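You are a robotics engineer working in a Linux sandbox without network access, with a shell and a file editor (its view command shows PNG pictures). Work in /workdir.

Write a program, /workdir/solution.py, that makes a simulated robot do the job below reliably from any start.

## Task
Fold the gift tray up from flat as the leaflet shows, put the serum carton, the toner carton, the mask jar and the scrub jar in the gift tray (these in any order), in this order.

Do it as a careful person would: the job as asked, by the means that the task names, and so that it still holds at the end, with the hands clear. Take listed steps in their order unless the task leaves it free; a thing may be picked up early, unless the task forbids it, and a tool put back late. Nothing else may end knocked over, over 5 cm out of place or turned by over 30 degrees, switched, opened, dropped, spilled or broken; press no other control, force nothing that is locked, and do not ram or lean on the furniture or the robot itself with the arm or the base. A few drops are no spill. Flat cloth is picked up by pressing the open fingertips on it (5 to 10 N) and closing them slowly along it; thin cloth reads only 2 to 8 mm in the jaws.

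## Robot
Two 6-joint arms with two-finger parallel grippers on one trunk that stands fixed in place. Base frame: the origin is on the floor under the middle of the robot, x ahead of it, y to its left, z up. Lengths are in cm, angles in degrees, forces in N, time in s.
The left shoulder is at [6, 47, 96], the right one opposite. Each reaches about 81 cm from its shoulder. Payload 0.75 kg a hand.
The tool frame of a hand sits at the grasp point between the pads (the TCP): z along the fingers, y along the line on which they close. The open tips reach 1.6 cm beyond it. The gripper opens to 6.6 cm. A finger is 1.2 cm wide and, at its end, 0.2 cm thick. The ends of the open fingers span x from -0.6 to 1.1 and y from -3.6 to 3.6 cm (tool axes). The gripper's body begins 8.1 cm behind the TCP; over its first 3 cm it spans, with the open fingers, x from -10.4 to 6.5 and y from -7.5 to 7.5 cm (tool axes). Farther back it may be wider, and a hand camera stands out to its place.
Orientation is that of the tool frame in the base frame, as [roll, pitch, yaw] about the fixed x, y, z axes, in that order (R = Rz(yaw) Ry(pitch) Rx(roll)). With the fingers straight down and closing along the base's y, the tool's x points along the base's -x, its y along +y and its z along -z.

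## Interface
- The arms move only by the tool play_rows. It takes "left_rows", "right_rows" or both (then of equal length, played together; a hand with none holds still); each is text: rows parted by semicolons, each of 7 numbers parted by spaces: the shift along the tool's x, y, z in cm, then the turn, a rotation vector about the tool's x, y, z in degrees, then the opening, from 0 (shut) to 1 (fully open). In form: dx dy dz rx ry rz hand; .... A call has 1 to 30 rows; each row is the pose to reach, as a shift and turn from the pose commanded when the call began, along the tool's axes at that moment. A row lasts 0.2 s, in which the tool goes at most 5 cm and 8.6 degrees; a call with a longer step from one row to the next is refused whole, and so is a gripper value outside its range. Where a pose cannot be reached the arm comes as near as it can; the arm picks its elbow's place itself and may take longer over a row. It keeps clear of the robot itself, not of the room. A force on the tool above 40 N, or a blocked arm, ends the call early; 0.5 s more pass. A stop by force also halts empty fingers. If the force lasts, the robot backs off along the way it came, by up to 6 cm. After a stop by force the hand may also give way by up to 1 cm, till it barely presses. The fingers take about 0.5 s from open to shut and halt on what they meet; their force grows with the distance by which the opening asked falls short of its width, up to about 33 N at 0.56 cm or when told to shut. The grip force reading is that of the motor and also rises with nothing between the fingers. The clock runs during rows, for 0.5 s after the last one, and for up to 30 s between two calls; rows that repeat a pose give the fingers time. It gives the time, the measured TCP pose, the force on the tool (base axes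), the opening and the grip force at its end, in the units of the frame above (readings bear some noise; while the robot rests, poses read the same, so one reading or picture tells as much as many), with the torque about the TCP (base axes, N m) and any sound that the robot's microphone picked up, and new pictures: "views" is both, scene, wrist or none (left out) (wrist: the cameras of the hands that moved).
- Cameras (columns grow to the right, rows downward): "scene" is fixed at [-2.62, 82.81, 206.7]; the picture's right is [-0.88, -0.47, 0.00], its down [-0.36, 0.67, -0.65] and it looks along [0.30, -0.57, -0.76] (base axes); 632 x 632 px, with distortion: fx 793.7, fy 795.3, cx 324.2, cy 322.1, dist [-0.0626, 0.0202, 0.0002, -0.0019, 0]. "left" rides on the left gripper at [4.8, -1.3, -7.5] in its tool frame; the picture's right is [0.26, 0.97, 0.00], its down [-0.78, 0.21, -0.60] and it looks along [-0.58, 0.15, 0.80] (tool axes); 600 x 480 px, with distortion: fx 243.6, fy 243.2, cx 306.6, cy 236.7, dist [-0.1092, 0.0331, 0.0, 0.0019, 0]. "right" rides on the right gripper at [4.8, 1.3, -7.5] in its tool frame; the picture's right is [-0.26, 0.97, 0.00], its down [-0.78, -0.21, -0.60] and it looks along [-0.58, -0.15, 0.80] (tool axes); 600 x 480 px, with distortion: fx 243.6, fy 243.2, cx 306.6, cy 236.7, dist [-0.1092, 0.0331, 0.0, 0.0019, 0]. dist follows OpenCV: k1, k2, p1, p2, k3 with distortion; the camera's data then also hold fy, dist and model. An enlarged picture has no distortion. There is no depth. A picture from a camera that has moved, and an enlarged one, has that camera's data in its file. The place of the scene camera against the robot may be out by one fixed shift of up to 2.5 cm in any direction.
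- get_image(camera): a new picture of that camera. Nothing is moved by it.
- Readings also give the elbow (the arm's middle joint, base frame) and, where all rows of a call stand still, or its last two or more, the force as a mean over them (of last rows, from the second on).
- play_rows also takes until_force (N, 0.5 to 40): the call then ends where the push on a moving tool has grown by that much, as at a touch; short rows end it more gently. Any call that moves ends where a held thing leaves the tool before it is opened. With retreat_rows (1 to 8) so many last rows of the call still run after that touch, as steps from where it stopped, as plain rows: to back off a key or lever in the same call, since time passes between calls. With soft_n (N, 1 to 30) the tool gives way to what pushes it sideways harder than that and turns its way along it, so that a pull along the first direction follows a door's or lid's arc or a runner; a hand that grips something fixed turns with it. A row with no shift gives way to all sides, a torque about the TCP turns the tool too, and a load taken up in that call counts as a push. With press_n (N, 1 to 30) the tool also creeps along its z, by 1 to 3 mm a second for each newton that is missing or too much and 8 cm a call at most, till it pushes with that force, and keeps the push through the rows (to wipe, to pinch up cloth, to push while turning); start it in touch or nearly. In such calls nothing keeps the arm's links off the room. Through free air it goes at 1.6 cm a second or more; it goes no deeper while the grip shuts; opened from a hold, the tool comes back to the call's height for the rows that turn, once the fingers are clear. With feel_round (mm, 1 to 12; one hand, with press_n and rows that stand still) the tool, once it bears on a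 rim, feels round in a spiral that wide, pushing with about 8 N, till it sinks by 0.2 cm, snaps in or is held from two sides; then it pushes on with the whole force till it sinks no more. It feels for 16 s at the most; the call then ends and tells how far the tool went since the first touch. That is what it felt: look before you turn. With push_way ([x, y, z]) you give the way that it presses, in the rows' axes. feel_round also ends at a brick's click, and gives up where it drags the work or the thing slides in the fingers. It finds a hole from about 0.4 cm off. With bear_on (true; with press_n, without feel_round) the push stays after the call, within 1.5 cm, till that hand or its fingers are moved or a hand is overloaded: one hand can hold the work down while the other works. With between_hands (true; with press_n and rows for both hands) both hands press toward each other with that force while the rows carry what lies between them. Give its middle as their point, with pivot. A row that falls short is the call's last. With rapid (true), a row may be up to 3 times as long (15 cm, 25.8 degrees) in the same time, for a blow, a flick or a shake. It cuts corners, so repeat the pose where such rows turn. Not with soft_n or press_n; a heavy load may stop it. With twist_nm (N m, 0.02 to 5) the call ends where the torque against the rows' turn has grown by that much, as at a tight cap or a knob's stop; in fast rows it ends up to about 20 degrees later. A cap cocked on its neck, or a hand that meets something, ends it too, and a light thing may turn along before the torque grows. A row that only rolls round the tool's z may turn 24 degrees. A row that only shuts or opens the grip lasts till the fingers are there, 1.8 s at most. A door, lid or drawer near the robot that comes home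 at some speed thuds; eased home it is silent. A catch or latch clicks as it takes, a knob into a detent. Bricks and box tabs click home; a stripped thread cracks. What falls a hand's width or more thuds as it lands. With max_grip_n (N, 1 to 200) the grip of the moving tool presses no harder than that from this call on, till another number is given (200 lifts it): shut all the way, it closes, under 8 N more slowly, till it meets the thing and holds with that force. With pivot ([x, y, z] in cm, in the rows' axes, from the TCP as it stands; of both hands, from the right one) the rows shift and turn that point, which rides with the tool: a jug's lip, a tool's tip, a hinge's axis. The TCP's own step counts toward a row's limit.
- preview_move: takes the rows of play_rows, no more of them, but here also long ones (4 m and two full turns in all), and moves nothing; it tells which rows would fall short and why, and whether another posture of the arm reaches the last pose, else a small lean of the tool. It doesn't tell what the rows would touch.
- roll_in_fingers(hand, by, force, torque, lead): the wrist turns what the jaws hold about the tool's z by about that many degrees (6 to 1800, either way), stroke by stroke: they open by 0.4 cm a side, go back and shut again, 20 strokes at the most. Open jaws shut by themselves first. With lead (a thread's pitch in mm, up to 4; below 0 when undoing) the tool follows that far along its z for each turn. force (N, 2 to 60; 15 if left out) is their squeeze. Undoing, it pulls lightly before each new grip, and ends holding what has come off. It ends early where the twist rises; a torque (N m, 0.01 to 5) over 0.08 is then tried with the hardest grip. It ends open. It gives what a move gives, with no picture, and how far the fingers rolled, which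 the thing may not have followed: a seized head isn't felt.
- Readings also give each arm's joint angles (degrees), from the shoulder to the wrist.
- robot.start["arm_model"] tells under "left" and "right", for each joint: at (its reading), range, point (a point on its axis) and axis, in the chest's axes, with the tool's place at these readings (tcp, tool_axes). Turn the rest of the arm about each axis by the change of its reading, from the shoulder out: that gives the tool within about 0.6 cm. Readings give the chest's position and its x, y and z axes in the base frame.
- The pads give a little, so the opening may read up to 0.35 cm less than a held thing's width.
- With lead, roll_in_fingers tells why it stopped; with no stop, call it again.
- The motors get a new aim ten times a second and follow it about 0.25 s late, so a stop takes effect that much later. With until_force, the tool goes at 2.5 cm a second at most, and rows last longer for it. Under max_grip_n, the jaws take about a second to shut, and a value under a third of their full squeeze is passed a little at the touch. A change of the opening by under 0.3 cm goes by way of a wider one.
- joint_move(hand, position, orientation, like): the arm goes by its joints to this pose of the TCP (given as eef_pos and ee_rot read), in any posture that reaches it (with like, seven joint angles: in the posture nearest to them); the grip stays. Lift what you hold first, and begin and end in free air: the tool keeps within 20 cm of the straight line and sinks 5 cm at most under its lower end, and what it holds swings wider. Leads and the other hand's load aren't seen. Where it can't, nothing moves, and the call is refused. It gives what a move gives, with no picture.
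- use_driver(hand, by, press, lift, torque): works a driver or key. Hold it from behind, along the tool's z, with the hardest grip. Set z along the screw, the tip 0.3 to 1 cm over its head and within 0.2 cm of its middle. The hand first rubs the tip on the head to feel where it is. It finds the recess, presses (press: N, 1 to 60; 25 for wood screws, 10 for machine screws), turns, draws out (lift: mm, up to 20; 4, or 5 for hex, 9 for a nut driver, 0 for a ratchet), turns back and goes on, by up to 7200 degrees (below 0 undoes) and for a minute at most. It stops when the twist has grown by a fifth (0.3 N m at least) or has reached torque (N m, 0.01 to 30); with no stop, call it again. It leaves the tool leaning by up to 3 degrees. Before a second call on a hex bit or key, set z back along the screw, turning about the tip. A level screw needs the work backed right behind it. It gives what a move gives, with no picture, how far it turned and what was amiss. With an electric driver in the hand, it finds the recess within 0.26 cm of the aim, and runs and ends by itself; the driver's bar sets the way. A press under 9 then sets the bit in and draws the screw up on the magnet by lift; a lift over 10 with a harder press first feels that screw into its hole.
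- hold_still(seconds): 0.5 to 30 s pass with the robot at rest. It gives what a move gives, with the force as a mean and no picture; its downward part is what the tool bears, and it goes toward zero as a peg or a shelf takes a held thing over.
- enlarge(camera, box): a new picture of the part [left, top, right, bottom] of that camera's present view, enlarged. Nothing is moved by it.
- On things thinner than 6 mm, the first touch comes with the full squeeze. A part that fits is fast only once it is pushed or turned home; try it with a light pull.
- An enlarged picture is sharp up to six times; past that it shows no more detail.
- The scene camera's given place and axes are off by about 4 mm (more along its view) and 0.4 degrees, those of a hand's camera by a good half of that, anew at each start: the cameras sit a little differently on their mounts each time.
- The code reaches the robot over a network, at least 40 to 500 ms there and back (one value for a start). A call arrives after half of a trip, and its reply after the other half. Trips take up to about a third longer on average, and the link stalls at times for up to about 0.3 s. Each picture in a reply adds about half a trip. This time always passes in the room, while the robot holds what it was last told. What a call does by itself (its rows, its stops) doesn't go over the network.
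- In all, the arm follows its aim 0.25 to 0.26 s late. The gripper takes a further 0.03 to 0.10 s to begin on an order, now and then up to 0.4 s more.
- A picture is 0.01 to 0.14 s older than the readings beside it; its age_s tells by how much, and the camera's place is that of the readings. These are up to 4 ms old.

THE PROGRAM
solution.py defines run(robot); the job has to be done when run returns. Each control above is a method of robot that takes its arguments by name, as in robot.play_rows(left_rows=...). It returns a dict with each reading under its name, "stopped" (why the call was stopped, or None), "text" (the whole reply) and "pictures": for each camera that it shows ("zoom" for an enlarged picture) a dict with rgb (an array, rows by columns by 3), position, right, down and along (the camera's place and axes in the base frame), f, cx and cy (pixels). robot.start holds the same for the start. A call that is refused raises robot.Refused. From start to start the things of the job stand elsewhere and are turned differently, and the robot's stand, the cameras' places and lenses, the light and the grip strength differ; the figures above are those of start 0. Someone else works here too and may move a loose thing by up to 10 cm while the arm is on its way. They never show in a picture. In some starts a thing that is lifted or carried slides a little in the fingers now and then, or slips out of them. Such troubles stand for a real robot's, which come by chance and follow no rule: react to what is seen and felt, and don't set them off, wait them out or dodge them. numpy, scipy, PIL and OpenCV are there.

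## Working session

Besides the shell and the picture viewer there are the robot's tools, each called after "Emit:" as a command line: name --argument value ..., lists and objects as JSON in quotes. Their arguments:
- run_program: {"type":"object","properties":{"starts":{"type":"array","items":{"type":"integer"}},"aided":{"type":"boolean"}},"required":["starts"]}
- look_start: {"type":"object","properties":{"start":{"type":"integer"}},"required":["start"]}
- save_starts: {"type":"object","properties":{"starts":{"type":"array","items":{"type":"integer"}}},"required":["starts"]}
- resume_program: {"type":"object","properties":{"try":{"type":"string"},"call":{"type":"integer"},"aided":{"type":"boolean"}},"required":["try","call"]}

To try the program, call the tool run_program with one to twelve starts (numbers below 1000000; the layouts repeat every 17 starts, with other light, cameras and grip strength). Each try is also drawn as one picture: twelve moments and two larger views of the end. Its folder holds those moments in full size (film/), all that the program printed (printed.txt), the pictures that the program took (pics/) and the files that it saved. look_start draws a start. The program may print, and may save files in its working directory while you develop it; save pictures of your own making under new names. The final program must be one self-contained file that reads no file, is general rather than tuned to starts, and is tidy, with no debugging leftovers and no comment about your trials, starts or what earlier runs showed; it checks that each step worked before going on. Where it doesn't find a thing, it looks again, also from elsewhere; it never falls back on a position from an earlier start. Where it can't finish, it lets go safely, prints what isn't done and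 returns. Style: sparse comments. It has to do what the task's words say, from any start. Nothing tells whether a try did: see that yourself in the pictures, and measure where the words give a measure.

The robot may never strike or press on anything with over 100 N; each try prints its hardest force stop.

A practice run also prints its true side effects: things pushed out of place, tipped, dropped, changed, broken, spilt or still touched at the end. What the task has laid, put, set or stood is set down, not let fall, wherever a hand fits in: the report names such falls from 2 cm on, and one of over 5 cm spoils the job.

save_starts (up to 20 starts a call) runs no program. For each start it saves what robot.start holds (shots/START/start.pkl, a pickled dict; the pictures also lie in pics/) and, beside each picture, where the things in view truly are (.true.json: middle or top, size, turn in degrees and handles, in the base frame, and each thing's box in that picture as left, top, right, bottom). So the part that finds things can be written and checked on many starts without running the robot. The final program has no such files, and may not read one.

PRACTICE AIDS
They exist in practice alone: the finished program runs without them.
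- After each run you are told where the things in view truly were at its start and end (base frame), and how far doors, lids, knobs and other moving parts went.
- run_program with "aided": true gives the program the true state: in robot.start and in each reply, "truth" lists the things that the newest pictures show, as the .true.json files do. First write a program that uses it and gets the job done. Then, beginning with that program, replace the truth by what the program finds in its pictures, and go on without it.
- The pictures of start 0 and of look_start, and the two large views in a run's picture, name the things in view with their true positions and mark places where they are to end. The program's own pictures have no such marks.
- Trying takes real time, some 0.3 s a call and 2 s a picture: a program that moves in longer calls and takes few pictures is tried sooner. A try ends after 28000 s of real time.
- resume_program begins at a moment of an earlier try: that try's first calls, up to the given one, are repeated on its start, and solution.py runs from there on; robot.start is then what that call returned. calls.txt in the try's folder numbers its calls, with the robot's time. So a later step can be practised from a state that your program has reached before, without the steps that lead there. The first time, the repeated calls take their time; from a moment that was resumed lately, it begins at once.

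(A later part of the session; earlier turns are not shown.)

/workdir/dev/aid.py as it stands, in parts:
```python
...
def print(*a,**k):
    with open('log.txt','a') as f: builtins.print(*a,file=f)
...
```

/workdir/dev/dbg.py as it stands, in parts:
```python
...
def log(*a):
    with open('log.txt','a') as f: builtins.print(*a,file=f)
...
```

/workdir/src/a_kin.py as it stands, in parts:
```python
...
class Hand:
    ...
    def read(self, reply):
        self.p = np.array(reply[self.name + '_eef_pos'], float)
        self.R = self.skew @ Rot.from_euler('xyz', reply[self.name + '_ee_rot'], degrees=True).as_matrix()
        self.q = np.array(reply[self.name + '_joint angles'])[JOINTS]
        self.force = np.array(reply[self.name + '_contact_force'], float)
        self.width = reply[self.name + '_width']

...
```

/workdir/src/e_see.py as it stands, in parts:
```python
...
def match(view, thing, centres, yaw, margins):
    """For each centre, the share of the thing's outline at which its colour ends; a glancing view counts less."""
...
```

```bash
cd /workdir; grep CAL runs/094_start1007/log.txt | cut -c1-200; awk "/STEP raise the back/{f=1} /STEP close/{f=0} f" runs/094_start1007/log.txt | grep -E "STEP|fold_ear|hold|touch|!!|LOOK|drag" | sed -E 's/ w[0-9.]+ e\[[^]]*\]//; s/ q5=[0-9]+//' | cut -c1-170 | head -90
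```

```text
CAL True [38.5  5.9 75.3  2. ] [-0.  -0.2 -0.1  1.1  0.2  0.4] [ 1.2 -2.  -1.9 -0.  -0.1 -0.5] [-1.3  0.4 -3.9 -0.1  0.1 -0.3]  T39.2,6.1,2
CAL True [38.4  6.3 75.1  1.9] [ 0.  -0.1 -0.   1.1  0.4  0.3] [ 1.6 -1.8 -2.3  0.  -0.2 -0.3] [-1.1  0.8 -4.2 -0.1  0.2 -0.4]  T39.2,6.1,2
STEP raise the back wall 1
[81] hold r [-1.8 -1.8  2.4] o0.0 F[0. 0. 2.] bw=20 fw=85 lfe=-13 rfe=-13 T39.6,6.1,3
[82] touch r [-1.9 -2.   0.3] o0.0 F[-7. -9. 13.] bw=20 fw=85 lfe=-13 rfe=-13 T39.6,6.1,3
[83] hold r [-1.9 -2.   0.3] o0.0 F[-3.  1. 21.] bw=20 fw=85 lfe=-13 rfe=-13 T39.7,6.1,3
LOOK v8 t=178 [38.6  6.3 75.1  4.5] w=0.008 fw=87 bw=94 rfe=-12 rbe=-42 lfe=-12 lbe=-41 | bw=93 fw=85 lbe=-43 lfe=-13 rbe=-43 rfe=-13 T39.4,6.1,4
STEP fold in the right front ear 1
[97] fold_ear r [-11.3  -9.1   6.8] o0.0 F[-0.  2.  2.] bw=93 fw=85 lbe=-43 lfe=-13 rbe=-43 rfe=-13 T39.4,6.1,4
[98] hold l [-4.7  7.6  2.6] o0.3 F[-0. -1.  2.] bw=93 fw=85 lbe=-43 lfe=-13 rbe=-43 rfe=-13 T39.4,6.1,4
[99] touch l [-5.5  7.8  0. ] o0.3 F[ 2.  1. 10.] bw=93 fw=68 lbe=-43 lfe=-10 rbe=-43 rfe=-10 T39.1,6.1,4
[100] hold l [-5.6  7.9  0.3] o0.1 F[-1.  1. 22.] bw=93 fw=68 lbe=-43 lfe=-10 rbe=-43 rfe=-10 T39.1,6.1,4
[101] fold_ear r [-11.5  -9.2   1.5] o0.0 F[1. 0. 2.] bw=93 fw=68 lbe=-43 lfe=-10 rbe=-43 rfe=-10 T39.1,6.1,4
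[102] fold_ear r [ -4.7 -15.7   1.6][ -9.6 -15.6   1.6] o0.0 F[-5. -5.  2.] bw=93 fw=68 lbe=-43 lfe=-10 rbe=-43 rfe=63 T39.1,6.1,4
[103] fold_ear r [-4.5 -8.1  1.3][-8.3 -8.1  1.4] o0.0 F[-5. -7.  1.] bw=93 fw=68 lbe=-43 lfe=-10 rbe=-43 rfe=154 T39.1,6.1,5
[104] fold_ear r [-6.  -8.   1.7][-8.  -8.   1.7] o0.0 F[ 5.  6. -4.] bw=93 fw=68 lbe=-43 lfe=-10 rbe=-43 rfe=172 T39.4,6.3,6
[105] fold_ear r [ -3.3 -11.9   9.8][ -9.3 -11.9   9.8] o0.0 F[ 5.  6. -2.] bw=93 fw=68 lbe=-43 lfe=-10 rbe=-43 rfe=91 T39.4,6.3,6
LOOK v9 t=203 [38.5  6.4 75.1  6.3] w=0.008 fw=71 bw=94 rfe=92 rbe=-41 lfe=-10 lbe=-41 | bw=93 fw=68 lbe=-43 lfe=-10 rbe=-43 rfe=91 T39.4,6.3,6
STEP fold in the left front ear 1
[111] fold_ear l [-11.    9.2   7.3] o0.1 F[ 0. -1.  2.] bw=93 fw=68 lbe=-43 lfe=-10 rbe=-43 rfe=91 T39.4,6.3,6
[112] hold r [-4.9 -7.7  2.6] o0.0 F[1. 1. 2.] bw=93 fw=68 lbe=-43 lfe=-10 rbe=-43 rfe=91 T39.4,6.3,6
[113] touch r [-5.6 -7.9  0.3] o0.0 F[ 0. -2. 13.] bw=93 fw=68 lbe=-43 lfe=-10 rbe=-43 rfe=86 T39.4,6.3,6
[114] hold r [-5.6 -7.9  0.3] o-0.0 F[-1. -1. 21.] bw=93 fw=68 lbe=-43 lfe=-10 rbe=-43 rfe=86 T39.4,6.3,6
[115] fold_ear l [-11.2   9.4   1.8] o0.1 F[ 1. -2.  3.] bw=93 fw=68 lbe=-43 lfe=-10 rbe=-43 rfe=86 T39.4,6.3,6
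[116] fold_ear l [-9.7 15.4  1.6][-4.8 15.4  1.6] o0.1 F[-5.  3.  2.] bw=93 fw=68 lbe=-43 lfe=64 rbe=-43 rfe=86 T39.4,6.3,6
[117] fold_ear l [-8.1  8.1  1.5][-4.2  8.1  1.5] o0.1 F[-3.  5.  2.] bw=93 fw=68 lbe=-43 lfe=160 rbe=-43 rfe=86 T39.4,6.3,6
[118] fold_ear l [-7.7  8.1  1.7][-5.7  8.1  1.7] o0.1 F[ 5. -3. -3.] bw=93 fw=65 lbe=-43 lfe=172 rbe=-43 rfe=86 T39.4,6.3,6
[119] fold_ear l [-9.4 12.  10. ][-3.5 12.  10. ] o0.1 F[ 4. -4. -2.] bw=93 fw=68 lbe=-43 lfe=92 rbe=-43 rfe=86 T39.4,6.3,6
LOOK v10 t=228 [38.5  6.4 75.1  6.3] w=0.008 fw=71 bw=94 rfe=85 rbe=-41 lfe=95 lbe=-41 | bw=93 fw=68 lbe=-43 lfe=92 rbe=-43 rfe=85 T39.4,6.3,6
STEP fold in the right back ear 1
[125] fold_ear r [10.8 -9.7  7. ] o-0.0 F[-10.  -8.  -0.] bw=93 fw=68 lbe=-43 lfe=92 rbe=-43 rfe=85 T39.4,6.3,6
[126] hold l [4.3 7.7 2.7] o0.1 F[ 1. -1.  2.] bw=93 fw=68 lbe=-43 lfe=92 rbe=-43 rfe=85 T39.4,6.3,6
[127] touch l [5.3 7.8 0.3] o0.1 F[-12.   8.  15.] bw=93 fw=68 lbe=-43 lfe=92 rbe=-43 rfe=85 T39.4,6.3,6
[128] hold l [5.7 8.  0.3] o0.1 F[-7.  3. 20.] bw=93 fw=68 lbe=-43 lfe=92 rbe=-43 rfe=85 T39.5,6.3,6
[129] fold_ear r [11.  -9.6  1.5] o-0.0 F[2. 2. 2.] bw=93 fw=68 lbe=-43 lfe=92 rbe=-43 rfe=85 T39.5,6.3,6
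[130] fold_ear r [ 11.2 -16.8   2.2][  6.3 -16.6   2.1] o-0.0 F[13.  4. -2.] bw=95 fw=68 lbe=-43 lfe=92 rbe=30 rfe=85 T39.2,6.3,5
[131] fold_ear r [ 12.5 -13.6   1.8][  8.5 -13.3   1.7] o-0.0 F[ -1. -21.   9.] bw=92 fw=68 lbe=-43 lfe=92 rbe=29 rfe=85 T39.1,6.4,4
[132] fold_ear r [ 11.9 -13.3   1.6][  9.9 -13.2   1.6] o-0.0 F[ -6. -22.   7.] bw=84 fw=68 lbe=-44 lfe=92 rbe=12 rfe=85 T39.4,6.5,5
[133] fold_ear r [  9.3 -12.   10. ][  3.4 -12.   10. ] o-0.0 F[ 9.  7. -2.] bw=94 fw=68 lbe=-43 lfe=92 rbe=5 rfe=85 T38.7,6.8,1
LOOK v11 t=252 [37.9  6.9 75.1  1.8] w=0.010 fw=71 bw=94 rfe=88 lfe=92 lbe=-41 | bw=94 fw=68 lbe=-43 lfe=92 rbe=5 rfe=85 T38.7,6.8,1
STEP fold in the right back ear 2
[139] fold_ear r [ 11.  -10.    6.7] o-0.0 F[-9. -8.  1.] bw=94 fw=68 lbe=-43 lfe=92 rbe=5 rfe=85 T38.7,6.8,1
[140] hold l [4.6 7.7 2.9] o0.1 F[1. 0. 2.] bw=94 fw=68 lbe=-43 lfe=92 rbe=5 rfe=85 T38.7,6.8,1
[141] touch l [5.3 7.9 0.3] o0.1 F[-11.   8.  14.] bw=94 fw=69 lbe=-43 lfe=92 rbe=5 rfe=85 T38.8,6.8,1
[142] hold l [5.7 8.  0.3] o0.1 F[-6.  4. 20.] bw=94 fw=69 lbe=-43 lfe=92 rbe=5 rfe=85 T38.8,6.8,1
[143] fold_ear r [11.3 -9.7  1.4] o-0.0 F[1. 1. 2.] bw=94 fw=69 lbe=-43 lfe=92 rbe=5 rfe=85 T38.8,6.8,1
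[144] fold_ear r [ 11.2 -16.7   2.1][  6.4 -16.5   2. ] o-0.0 F[12.  3. -2.] bw=95 fw=69 lbe=-43 lfe=92 rbe=30 rfe=85 T38.6,6.8,0
[145] fold_ear r [ 12.6 -13.4   1.7][  8.6 -13.2   1.7] o-0.0 F[-10. -28.  10.] bw=92 fw=69 lbe=-43 lfe=92 rbe=30 rfe=85 T38.5,6.9,0
[146] fold_ear r [ 12.  -13.1   1.6][ 10.  -13.    1.6] o-0.0 F[ -9. -26.   8.] bw=83 fw=69 lbe=-44 lfe=92 rbe=16 rfe=85 T38.8,7.0,1
[147] fold_ear r [ 13.9 -12.9   2.6][  8.4 -12.5   2.5] o-0.0 F[-2. -2.  1.] bw=94 fw=69 lbe=-44 lfe=92 rbe=5 rfe=85 T38.4,7.3,-1
!! stopped in row 7 (right hand): the arm was blocked (hand on something outside); the commanded pose is now the measured one
LOOK v12 t=281 [37.7  7.6 75.1 -2.9] w=0.008 fw=72 bw=91 rfe=88 rbe=4 lfe=92 lbe=-41 | bw=91 fw=69 lbe=-43 lfe=92 rbe=5 rfe=85 T38.5,7.5,-3
STEP slide the tray to its place for the ends 1
[158] drag l [-9.3  0.2  9. ][-5.4  0.2  9. ] o0.1 F[-3.  5.  0.] bw=91 fw=69 lbe=-43 lfe=92 rbe=5 rfe=85 T38.5,7.5,-3
[160] drag l [-6.7 -1.2  8.9][-3.7 -1.   8.9] o0.1 F[-0.  0. -4.] bw=91 fw=86 lbe=-43 lfe=92 rbe=4 rfe=85 T39.2,6.3,-2
LOOK v13 t=304 [38.4  6.4 75.1 -1.5] w=0.008 fw=88 bw=91 rfe=88 rbe=5 lfe=95 lbe=-42 | bw=91 fw=86 lbe=-43 lfe=92 rbe=4 rfe=85 T39.2,6.3,-2
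STEP fold in the right back ear 3
[165] fold_ear r [11.2 -9.4  6.8] o-0.0 F[-9. -7. -0.] bw=91 fw=86 lbe=-43 lfe=92 rbe=4 rfe=85 T39.2,6.3,-2
[166] hold l [4.6 7.5 2.5] o0.1 F[ 1. -0.  2.] bw=91 fw=86 lbe=-43 lfe=92 rbe=4 rfe=85 T39.2,6.3,-2
[167] touch l [5.2 7.8 0.3] o0.1 F[-13.   8.  13.] bw=91 fw=86 lbe=-43 lfe=92 rbe=4 rfe=85 T39.3,6.3,-2
[168] hold l [5.4 7.9 0.3] o0.2 F[-7.  1. 21.] bw=91 fw=86 lbe=-43 lfe=92 rbe=4 rfe=85 T39.3,6.3,-2
[169] fold_ear r [11.3 -9.3  1.6] o-0.0 F[1. 1. 2.] bw=91 fw=86 lbe=-43 lfe=92 rbe=4 rfe=85 T39.3,6.3,-2
[170] fold_ear r [ 11.4 -16.7   2. ][  6.5 -16.5   1.9] o-0.0 F[12.  3. -2.] bw=96 fw=86 lbe=-43 lfe=92 rbe=31 rfe=85 row=-2 rwt=2 T39.3,6.3,-2
[171] fold_ear r [ 8.4 -8.1  1.4][ 4.4 -8.1  1.4] o-0.0 F[-7. -8.  1.] bw=91 fw=86 lbe=-43 lfe=92 rbe=146 rfe=85 T39.2,6.4,-3
[172] fold_ear r [ 8.1 -7.9  1.6][ 6.1 -7.9  1.6] o-0.0 F[-3. -1.  2.] bw=88 fw=86 lbe=-43 lfe=92 rbe=162 rfe=85 T39.2,6.4,-3
[173] fold_ear r [  9.5 -11.9  10.1][  3.5 -11.9  10. ] o-0.0 F[ 8.  7. -2.] bw=88 fw=85 lbe=-43 lfe=92 rbe=84 rfe=85 T39.2,6.4,-3
LOOK v14 t=327 [38.4  6.5 75.1 -2.4] w=0.008 fw=89 bw=88 rfe=88 rbe=82 lfe=95 lbe=-41 | bw=88 fw=85 lbe=-43 lfe=92 rbe=84 rfe=85 T39.2,6.4,-3
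STEP fold in the left back ear 1
[179] fold_ear l [11.2  9.2  7. ] o0.2 F[-7.  4.  2.] bw=88 fw=85 lbe=-43 lfe=92 rbe=84 rfe=85 T39.2,6.4,-3
[180] hold r [ 4.3 -7.7  2.8] o-0.0 F[1. 1. 2.] bw=88 fw=85 lbe=-43 lfe=92 rbe=84 rfe=85 T39.2,6.4,-3
[181] touch r [ 5.7 -7.9  0.3] o-0.0 F[-9. -9.  9.] bw=88 fw=85 lbe=-43 lfe=92 rbe=84 rfe=85 T39.3,6.4,-3
[182] hold r [ 5.7 -7.9  0.3] o-0.0 F[-2.  2. 16.] bw=88 fw=85 lbe=-43 lfe=92 rbe=84 rfe=85 T39.3,6.4,-3
[183] fold_ear l [11.1  9.4  1.7] o0.2 F[ 0. -1.  2.] bw=88 fw=85 lbe=-43 lfe=92 rbe=84 rfe=85 T39.3,6.4,-3
[184] fold_ear l [ 4.9 15.7  1.8][ 9.9 15.7  1.8] o0.2 F[ 7. -2. -3.] bw=89 fw=85 lbe=62 lfe=92 rbe=84 rfe=85 T39.3,6.4,-3
[185] fold_ear l [4.6 8.6 1.4][8.6 8.6 1.4] o0.2 F[-4.  5.  1.] bw=89 fw=85 lbe=141 lfe=92 rbe=84 rfe=85 T39.3,6.4,-2
[186] fold_ear l [6.2 8.3 1.5][8.2 8.3 1.5] o0.2 F[-3.  3.  1.] bw=90 fw=85 lbe=161 lfe=92 rbe=84 rfe=85 T39.0,6.3,-1
[187] fold_ear l [ 3.4 11.9  9.8][ 9.3 12.   9.8] o0.2 F[ 6. -4. -2.] bw=90 fw=85 lbe=86 lfe=92 rbe=84 rfe=85 T39.0,6.3,-1
LOOK v15 t=352 [38.2  6.4 75.1 -0.9] w=0.008 fw=89 bw=90 rfe=88 rbe=82 lfe=95 lbe=85 | bw=90 fw=85 lbe=86 lfe=92 rbe=84 rfe=85 T39.0,6.3,-1
```

```bash
cd /workdir && python3 - <<'E'
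import glob,re,numpy as np
for f in sorted(glob.glob('/workdir/runs/0[89]*/log.txt')):
    L=open(f).read().split('\n')
    if L[0].startswith('RESUMED'): continue
    b=[];lean=[];step='';sw=[];n=0
    for l in L:
        if l.startswith('STEP'): step=l;n=0
        m=re.match(r'LOOK v\d+ t=\d+ \[ *([-\d.]+) +([-\d.]+) +([-\d.]+).* T(-?[\d.]+),(-?[\d.]+),',l)
        if m and ' ear' in step: b.append((float(m[1])-float(m[4]),float(m[2])-float(m[5]),float(m[3])-74.8))
        if 'fold in' in step:
            k='fw' if 'front' in step else 'bw'
            e=step.split()[4][0]+step.split()[5][0]+'e'
            if ' fold_ear ' in l:
                n+=1
                g=lambda k:(re.search(k+r'=(-?\d+)',l) or [0,'0'])[1]
                if n==2: lean.append(e[:2]+g(k))
                if n==3: lean[-1]+='/'+g(e)
    cal=[l for l in L if l.startswith('CAL')]
    c=re.findall(r'\[([^]]*)\]',cal[-1]); ry=[float(x.split()[1]) for x in c[2:4]]
    if b: print(f.split('/')[-2],np.mean(b,0).round(1),ry,' '.join(lean))
E
```

```text
081_start130 [-0.2  0.  -0.3] [0.8, 0.5] rf83/54 rb83/57 lf78/24 lb81/52
081_start131 [ 0.2  0.1 -0.1] [-1.3, 0.2] rf83/58 rb82/53 lf81/54 lb80/58
085_start133 [ 0.1 -0.2 -0.5] [2.0, 0.3] rf83/55 rb82/54 lf83/59 lb77/35
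085_start134 [-0.5 -0.  -0.1] [1.2, -0.6] rf78/-41 rb83/60 lf71/-18 lf68/61 lb84/52 lb83/85
085_start149 [-0.3  0.  -0.1] [-2.3, 1.1] rf74/62 rb84/58 lf73/62 lb83/62
086_start137 [-0.1  0.1 -0.1] [-0.2, 0.3] rf79/42 rb83/58 lf76/62 lb83/58
086_start138 [-0.5  0.5  0.1] [-2.9, 0.7] rf82/63 rb89/58 lf81/-9 lf76/-20 lf78/-10 lf78/56 lf83/92 lf82/95
086_start151 [0.1 0.2 0.1] [1.4, -0.8] rf82/61 rb82/58 lf79/56 lb81/57
086_start152 [-0.4  0.  -0.3] [-0.6, -0.4] rf72/60 rb86/58 lf67/66 lb85/57
087_start139 [-0.1  0.1  0.1] [-0.1, -0.4] rf82/61 lf77/-37 rb83/61 lb81/62
087_start153 [-0.3 -0.1 -0.2] [1.8, -0.2] rf82/56 lf76/25 rb83/60 lb82/59
087_start155 [-0.3  0.3  0. ] [-2.2, 0.4] rf81/25 lf75/30 rb87/60 lb84/58
087_start168 [-0.2 -0.2 -0.3] [1.5, -0.2] rf82/54 lf75/40 rb83/60 lb83/55
088_start140 [-0.2  0.2  0.1] [-2.1, -0.8] rf82/54 lf77/26 rb86/58 lb82/66 lb79/66
088_start141 [ 0.   0.  -0.4] [-0.3, -0.1] rf83/59 lf80/54 rb83/60 lb80/57
088_start142 [-0.  -0.4  0.2] [0.1, -3.3] rf82/58 lf74/5 lf72/65 rb83/61 lb83/56
088_start143 [-0.1  0.2 -0.2] [0.5, 2.6] rf82/57 lf80/58 rb83/60 lb80/59
088_start144 [ 0.5 -0.4 -0.2] [3.6, -1.0] rf90/53 lf84/64 rb81/56 lb76/63
089_start145 [ 0.2 -0.  -0.1] [-0.5, -0.1] rf84/56 lf80/56 rb90/50 lb82/54
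089_start146 [ 0.1 -0.   0. ] [0.9, 1.8] rf83/57 lf83/57 rb83/50 lb80/58
089_start147 [-0.5 -0.2  0. ] [1.1, 0.5] rf82/49 lf80/53 rb87/53 lb84/57 lb83/86
089_start148 [-0.   0.1  0. ] [-0.0, 0.2] rf83/58 lf82/53 rb83/58 lb83/55 lb81/88 lb80/93 lb80/97 lb82/98
094_start1007 [-0.8  0.1  0.3] [-1.8, 0.8] rf68/63 lf68/64 rb93/30 rb94/30 rb91/31 lb88/62
```

```bash
cd /workdir; ls; wc -l src/*; cat mk3; cat src/f_job.py
```

```text
dev
kk
lg
log.txt
mk
mk2
mk3
mkres
mont
pics
pr
runs
seg
shots
solution.py
src
start0
  286 src/a_kin.py
  141 src/b_model.py
  405 src/c_fold.py
  182 src/d_pack.py
  402 src/e_see.py
  140 src/f_job.py
 1556 total
#!/bin/bash
cd /workdir; cat src/a_kin.py src/b_model.py src/c_fold.py src/d_pack.py src/e_see.py src/f_job.py "$@" > solution.py; python3 -m pyflakes solution.py 2>/dev/null | grep -v redefin; python3 -c "import ast;ast.parse(open('solution.py').read())"


# ---------------------------------------------------------------- the job

class Job(Eyes, Folder, Packer):
    def __init__(self, robot):
        self.rig = Rig(robot)
        self.goods = [Thing('serum carton', CARTON), Thing('toner carton', CARTON), Thing('mask jar', JAR), Thing('scrub jar', JAR)]
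        self.tray = self.board = None
        self.colours, self.errors = {}, {}
        self.outcomes, self.seated, self.sprung, self.tries = [], set(), Counter(), Counter()

    def pull_needed(self):
        """A far blank is drawn so far that its edge overhangs the board's, but no farther than its base lies safe."""
        ahead = (Rz(-self.board.yaw) @ (self.board.centre - self.tray.origin))[0]
        pull = min(max(self.tray.origin[0] - 39.7, 6.85 - ahead), 12 - ahead)
        return pull if self.tray.origin[0] > 42.5 and pull > 1.5 else 0

    def berth(self):
        """What is folded next, and the least, best and greatest distance of the tray from the robot for it."""
        edge = self.board.centre[0] - BOARD[0] / 2
        if self.tray.angle['wall', BACK] < 65:
            return 'the back wall', 35, 40.5, 42.3
        if self.tray.open_ears(FRONT):
            # Ears that hang over the board's edge catch on it.
            return 'the front ears', max(35.5, edge + 11.3), max(39.5, edge + 13), max(44, edge + 16)
        return 'the ends', max(35, edge + 4.5), np.clip(edge + 8, 39.5, 42.3), 44

    def chores(self, stuck):
        """What helps the folding along but is not asked for."""
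        tray = self.tray
        flat = self.lies_flat(FRONT)
        pull = self.pull_needed() if flat else 0
        for thing in self.goods:
            if thing.seen and not tray.closed(LEFT if self.local(thing.centre)[1] > 0 else RIGHT):
                if self.in_the_way(thing, pull, 0 if flat else -1.5):
                    yield f'clear the {thing.name} away', partial(self.park, thing, pull)
        if pull:
            yield 'draw the blank near', partial(self.pull, pull)
        name, least, best, most = self.berth()
        x, y, z = tray.origin
        off = max(abs(y - self.board.centre[1]) / 4, abs(tray.yaw) / 10, abs(x - best) / 4 * stuck)
        if tray.angle['wall', FRONT] > 65 and not any(map(tray.holds, self.goods)):
            if off > (0.4 if stuck else 1) or not least < x < most:
                yield f'slide the tray to its place for {name}', partial(self.drag, Tray([best, self.board.centre[1], z], 0))

    def remedies(self):
        """What makes room again where one of the goods has come to lie awkwardly in or against the folded tray."""
        tray = self.tray
        for thing in self.goods:
            if not thing.seen or not all(map(tray.closed, SIDES)):
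                continue
            if tray.holds(thing):
                if self.astray(thing):
                    yield f'set the {thing.name} straight', partial(self.pack, thing)
            elif not thing.round and min(wall.distance(thing.outline()).min() for wall in tray.walls()) < 3:
                away = (tray.origin - thing.centre) * [1, 1, 0]
                home = Tray(tray.origin + 4.5 * away / np.linalg.norm(away), tray.yaw)
                yield f'slide the tray away from the {thing.name}', partial(self.drag, home)

    def folds(self):
        tray, names = self.tray, {FRONT: 'front', BACK: 'back'}
        for wall in FRONT, BACK:
            if tray.angle['wall', wall] < 65:
                yield f'raise the {names[wall]} wall', partial(self.fold_wall, wall)
        for wall in FRONT, BACK:
            for side in tray.open_ears(wall):
                yield f'fold in the {SIDES[side]} {names[wall]} ear', partial(self.fold_ear, side, wall)
        for side in RIGHT, LEFT:
            if not tray.closed(side):
                yield f'close the {SIDES[side]} end', partial(self.fold_end, side)

    def tabs(self):
        """An end wall can look closed while only friction holds it; each of its tabs clicks as it takes."""
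        for side in filter(self.tray.closed, SIDES):
            if side not in self.seated:
                yield f'seat the {SIDES[side]} tabs', partial(self.seat_tabs, side)
            if self.rig.hands[side].clicks < 2:
                yield f'latch the {SIDES[side]} tabs', partial(self.fold_end, side)

    def loads(self):
        """The jars go in first, side by side in the middle, and the one from the farther side first."""
        def order(thing):
            return not thing.round, thing.centre is None or self.local(thing.centre)[1] * self.tray.origin[1] > 0

        for thing in sorted(self.goods, key=order):
            if not (thing.seen and self.tray.holds(thing)):
                yield f'put the {thing.name} in the tray', partial(self.pack, thing)

    def next_step(self, stuck):
        """The first step that has tries left. Nothing is packed while a fold is missing."""
        needed = list(self.folds())[:1] or list(self.loads())
        steps = [step for step in needed if self.tries[step[0]] < 6]
        first = [step for step in (*self.chores(stuck), *self.tabs(), *self.remedies()) if self.tries[step[0]] < 3]
        return (first + steps)[0] if steps else None

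    def back_off(self):
        """Lets go of whatever the hands have, setting a load down first, and lifts them clear."""
        for side in sorted(SIDES, key=lambda side: -self.rig.hands[side].p[2]):
            hand = self.rig.hands[side]
            for nearer in 0, 2, -2:
                try:
                    p, R = hand.pose(hand.goal)
                    while hand.laden() and hand.force[2] < 10 and p[2] > self.tray.origin[2] + 1:
                        p = p - 0.8 * UP
                        self.go(side, [Way(p, R, 0)])
                    gap, inward = min(OPEN, hand.width + 1.2), hand.arm.point[1] - p
                    above = p + nearer * inward / np.linalg.norm(inward) + max(0, self.tray.origin[2] + 13 - p[2]) * UP
                    self.go(side, [Way(p, R, gap, rows=3), Way(above, R, gap)], 1.5, max_grip_n=200)
                    break
                except Trouble as trouble:
                    print(trouble)

    def work(self):
        self.find_blank()
        stuck, failures = False, 0
        while failures < 25:
            try:
                self.survey(self.look())
                step = self.next_step(stuck)
                if step is None:
                    return
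                self.tries[step[0]] += 1
                step[1]()
                stuck = False
            except Trouble as trouble:
                print(trouble)
                stuck, failures = True, failures + 1
                self.back_off()


def run(robot):
    job = Job(robot)
    try:
        job.work()
    except (Trouble, GiveUp) as trouble:
        print(trouble)
        job.back_off()
    left = [name for name, _ in (*job.folds(), *job.tabs(), *job.loads())]
    print('Not done: ' + '; '.join(left) if left else 'The tray is folded and packed.')
```

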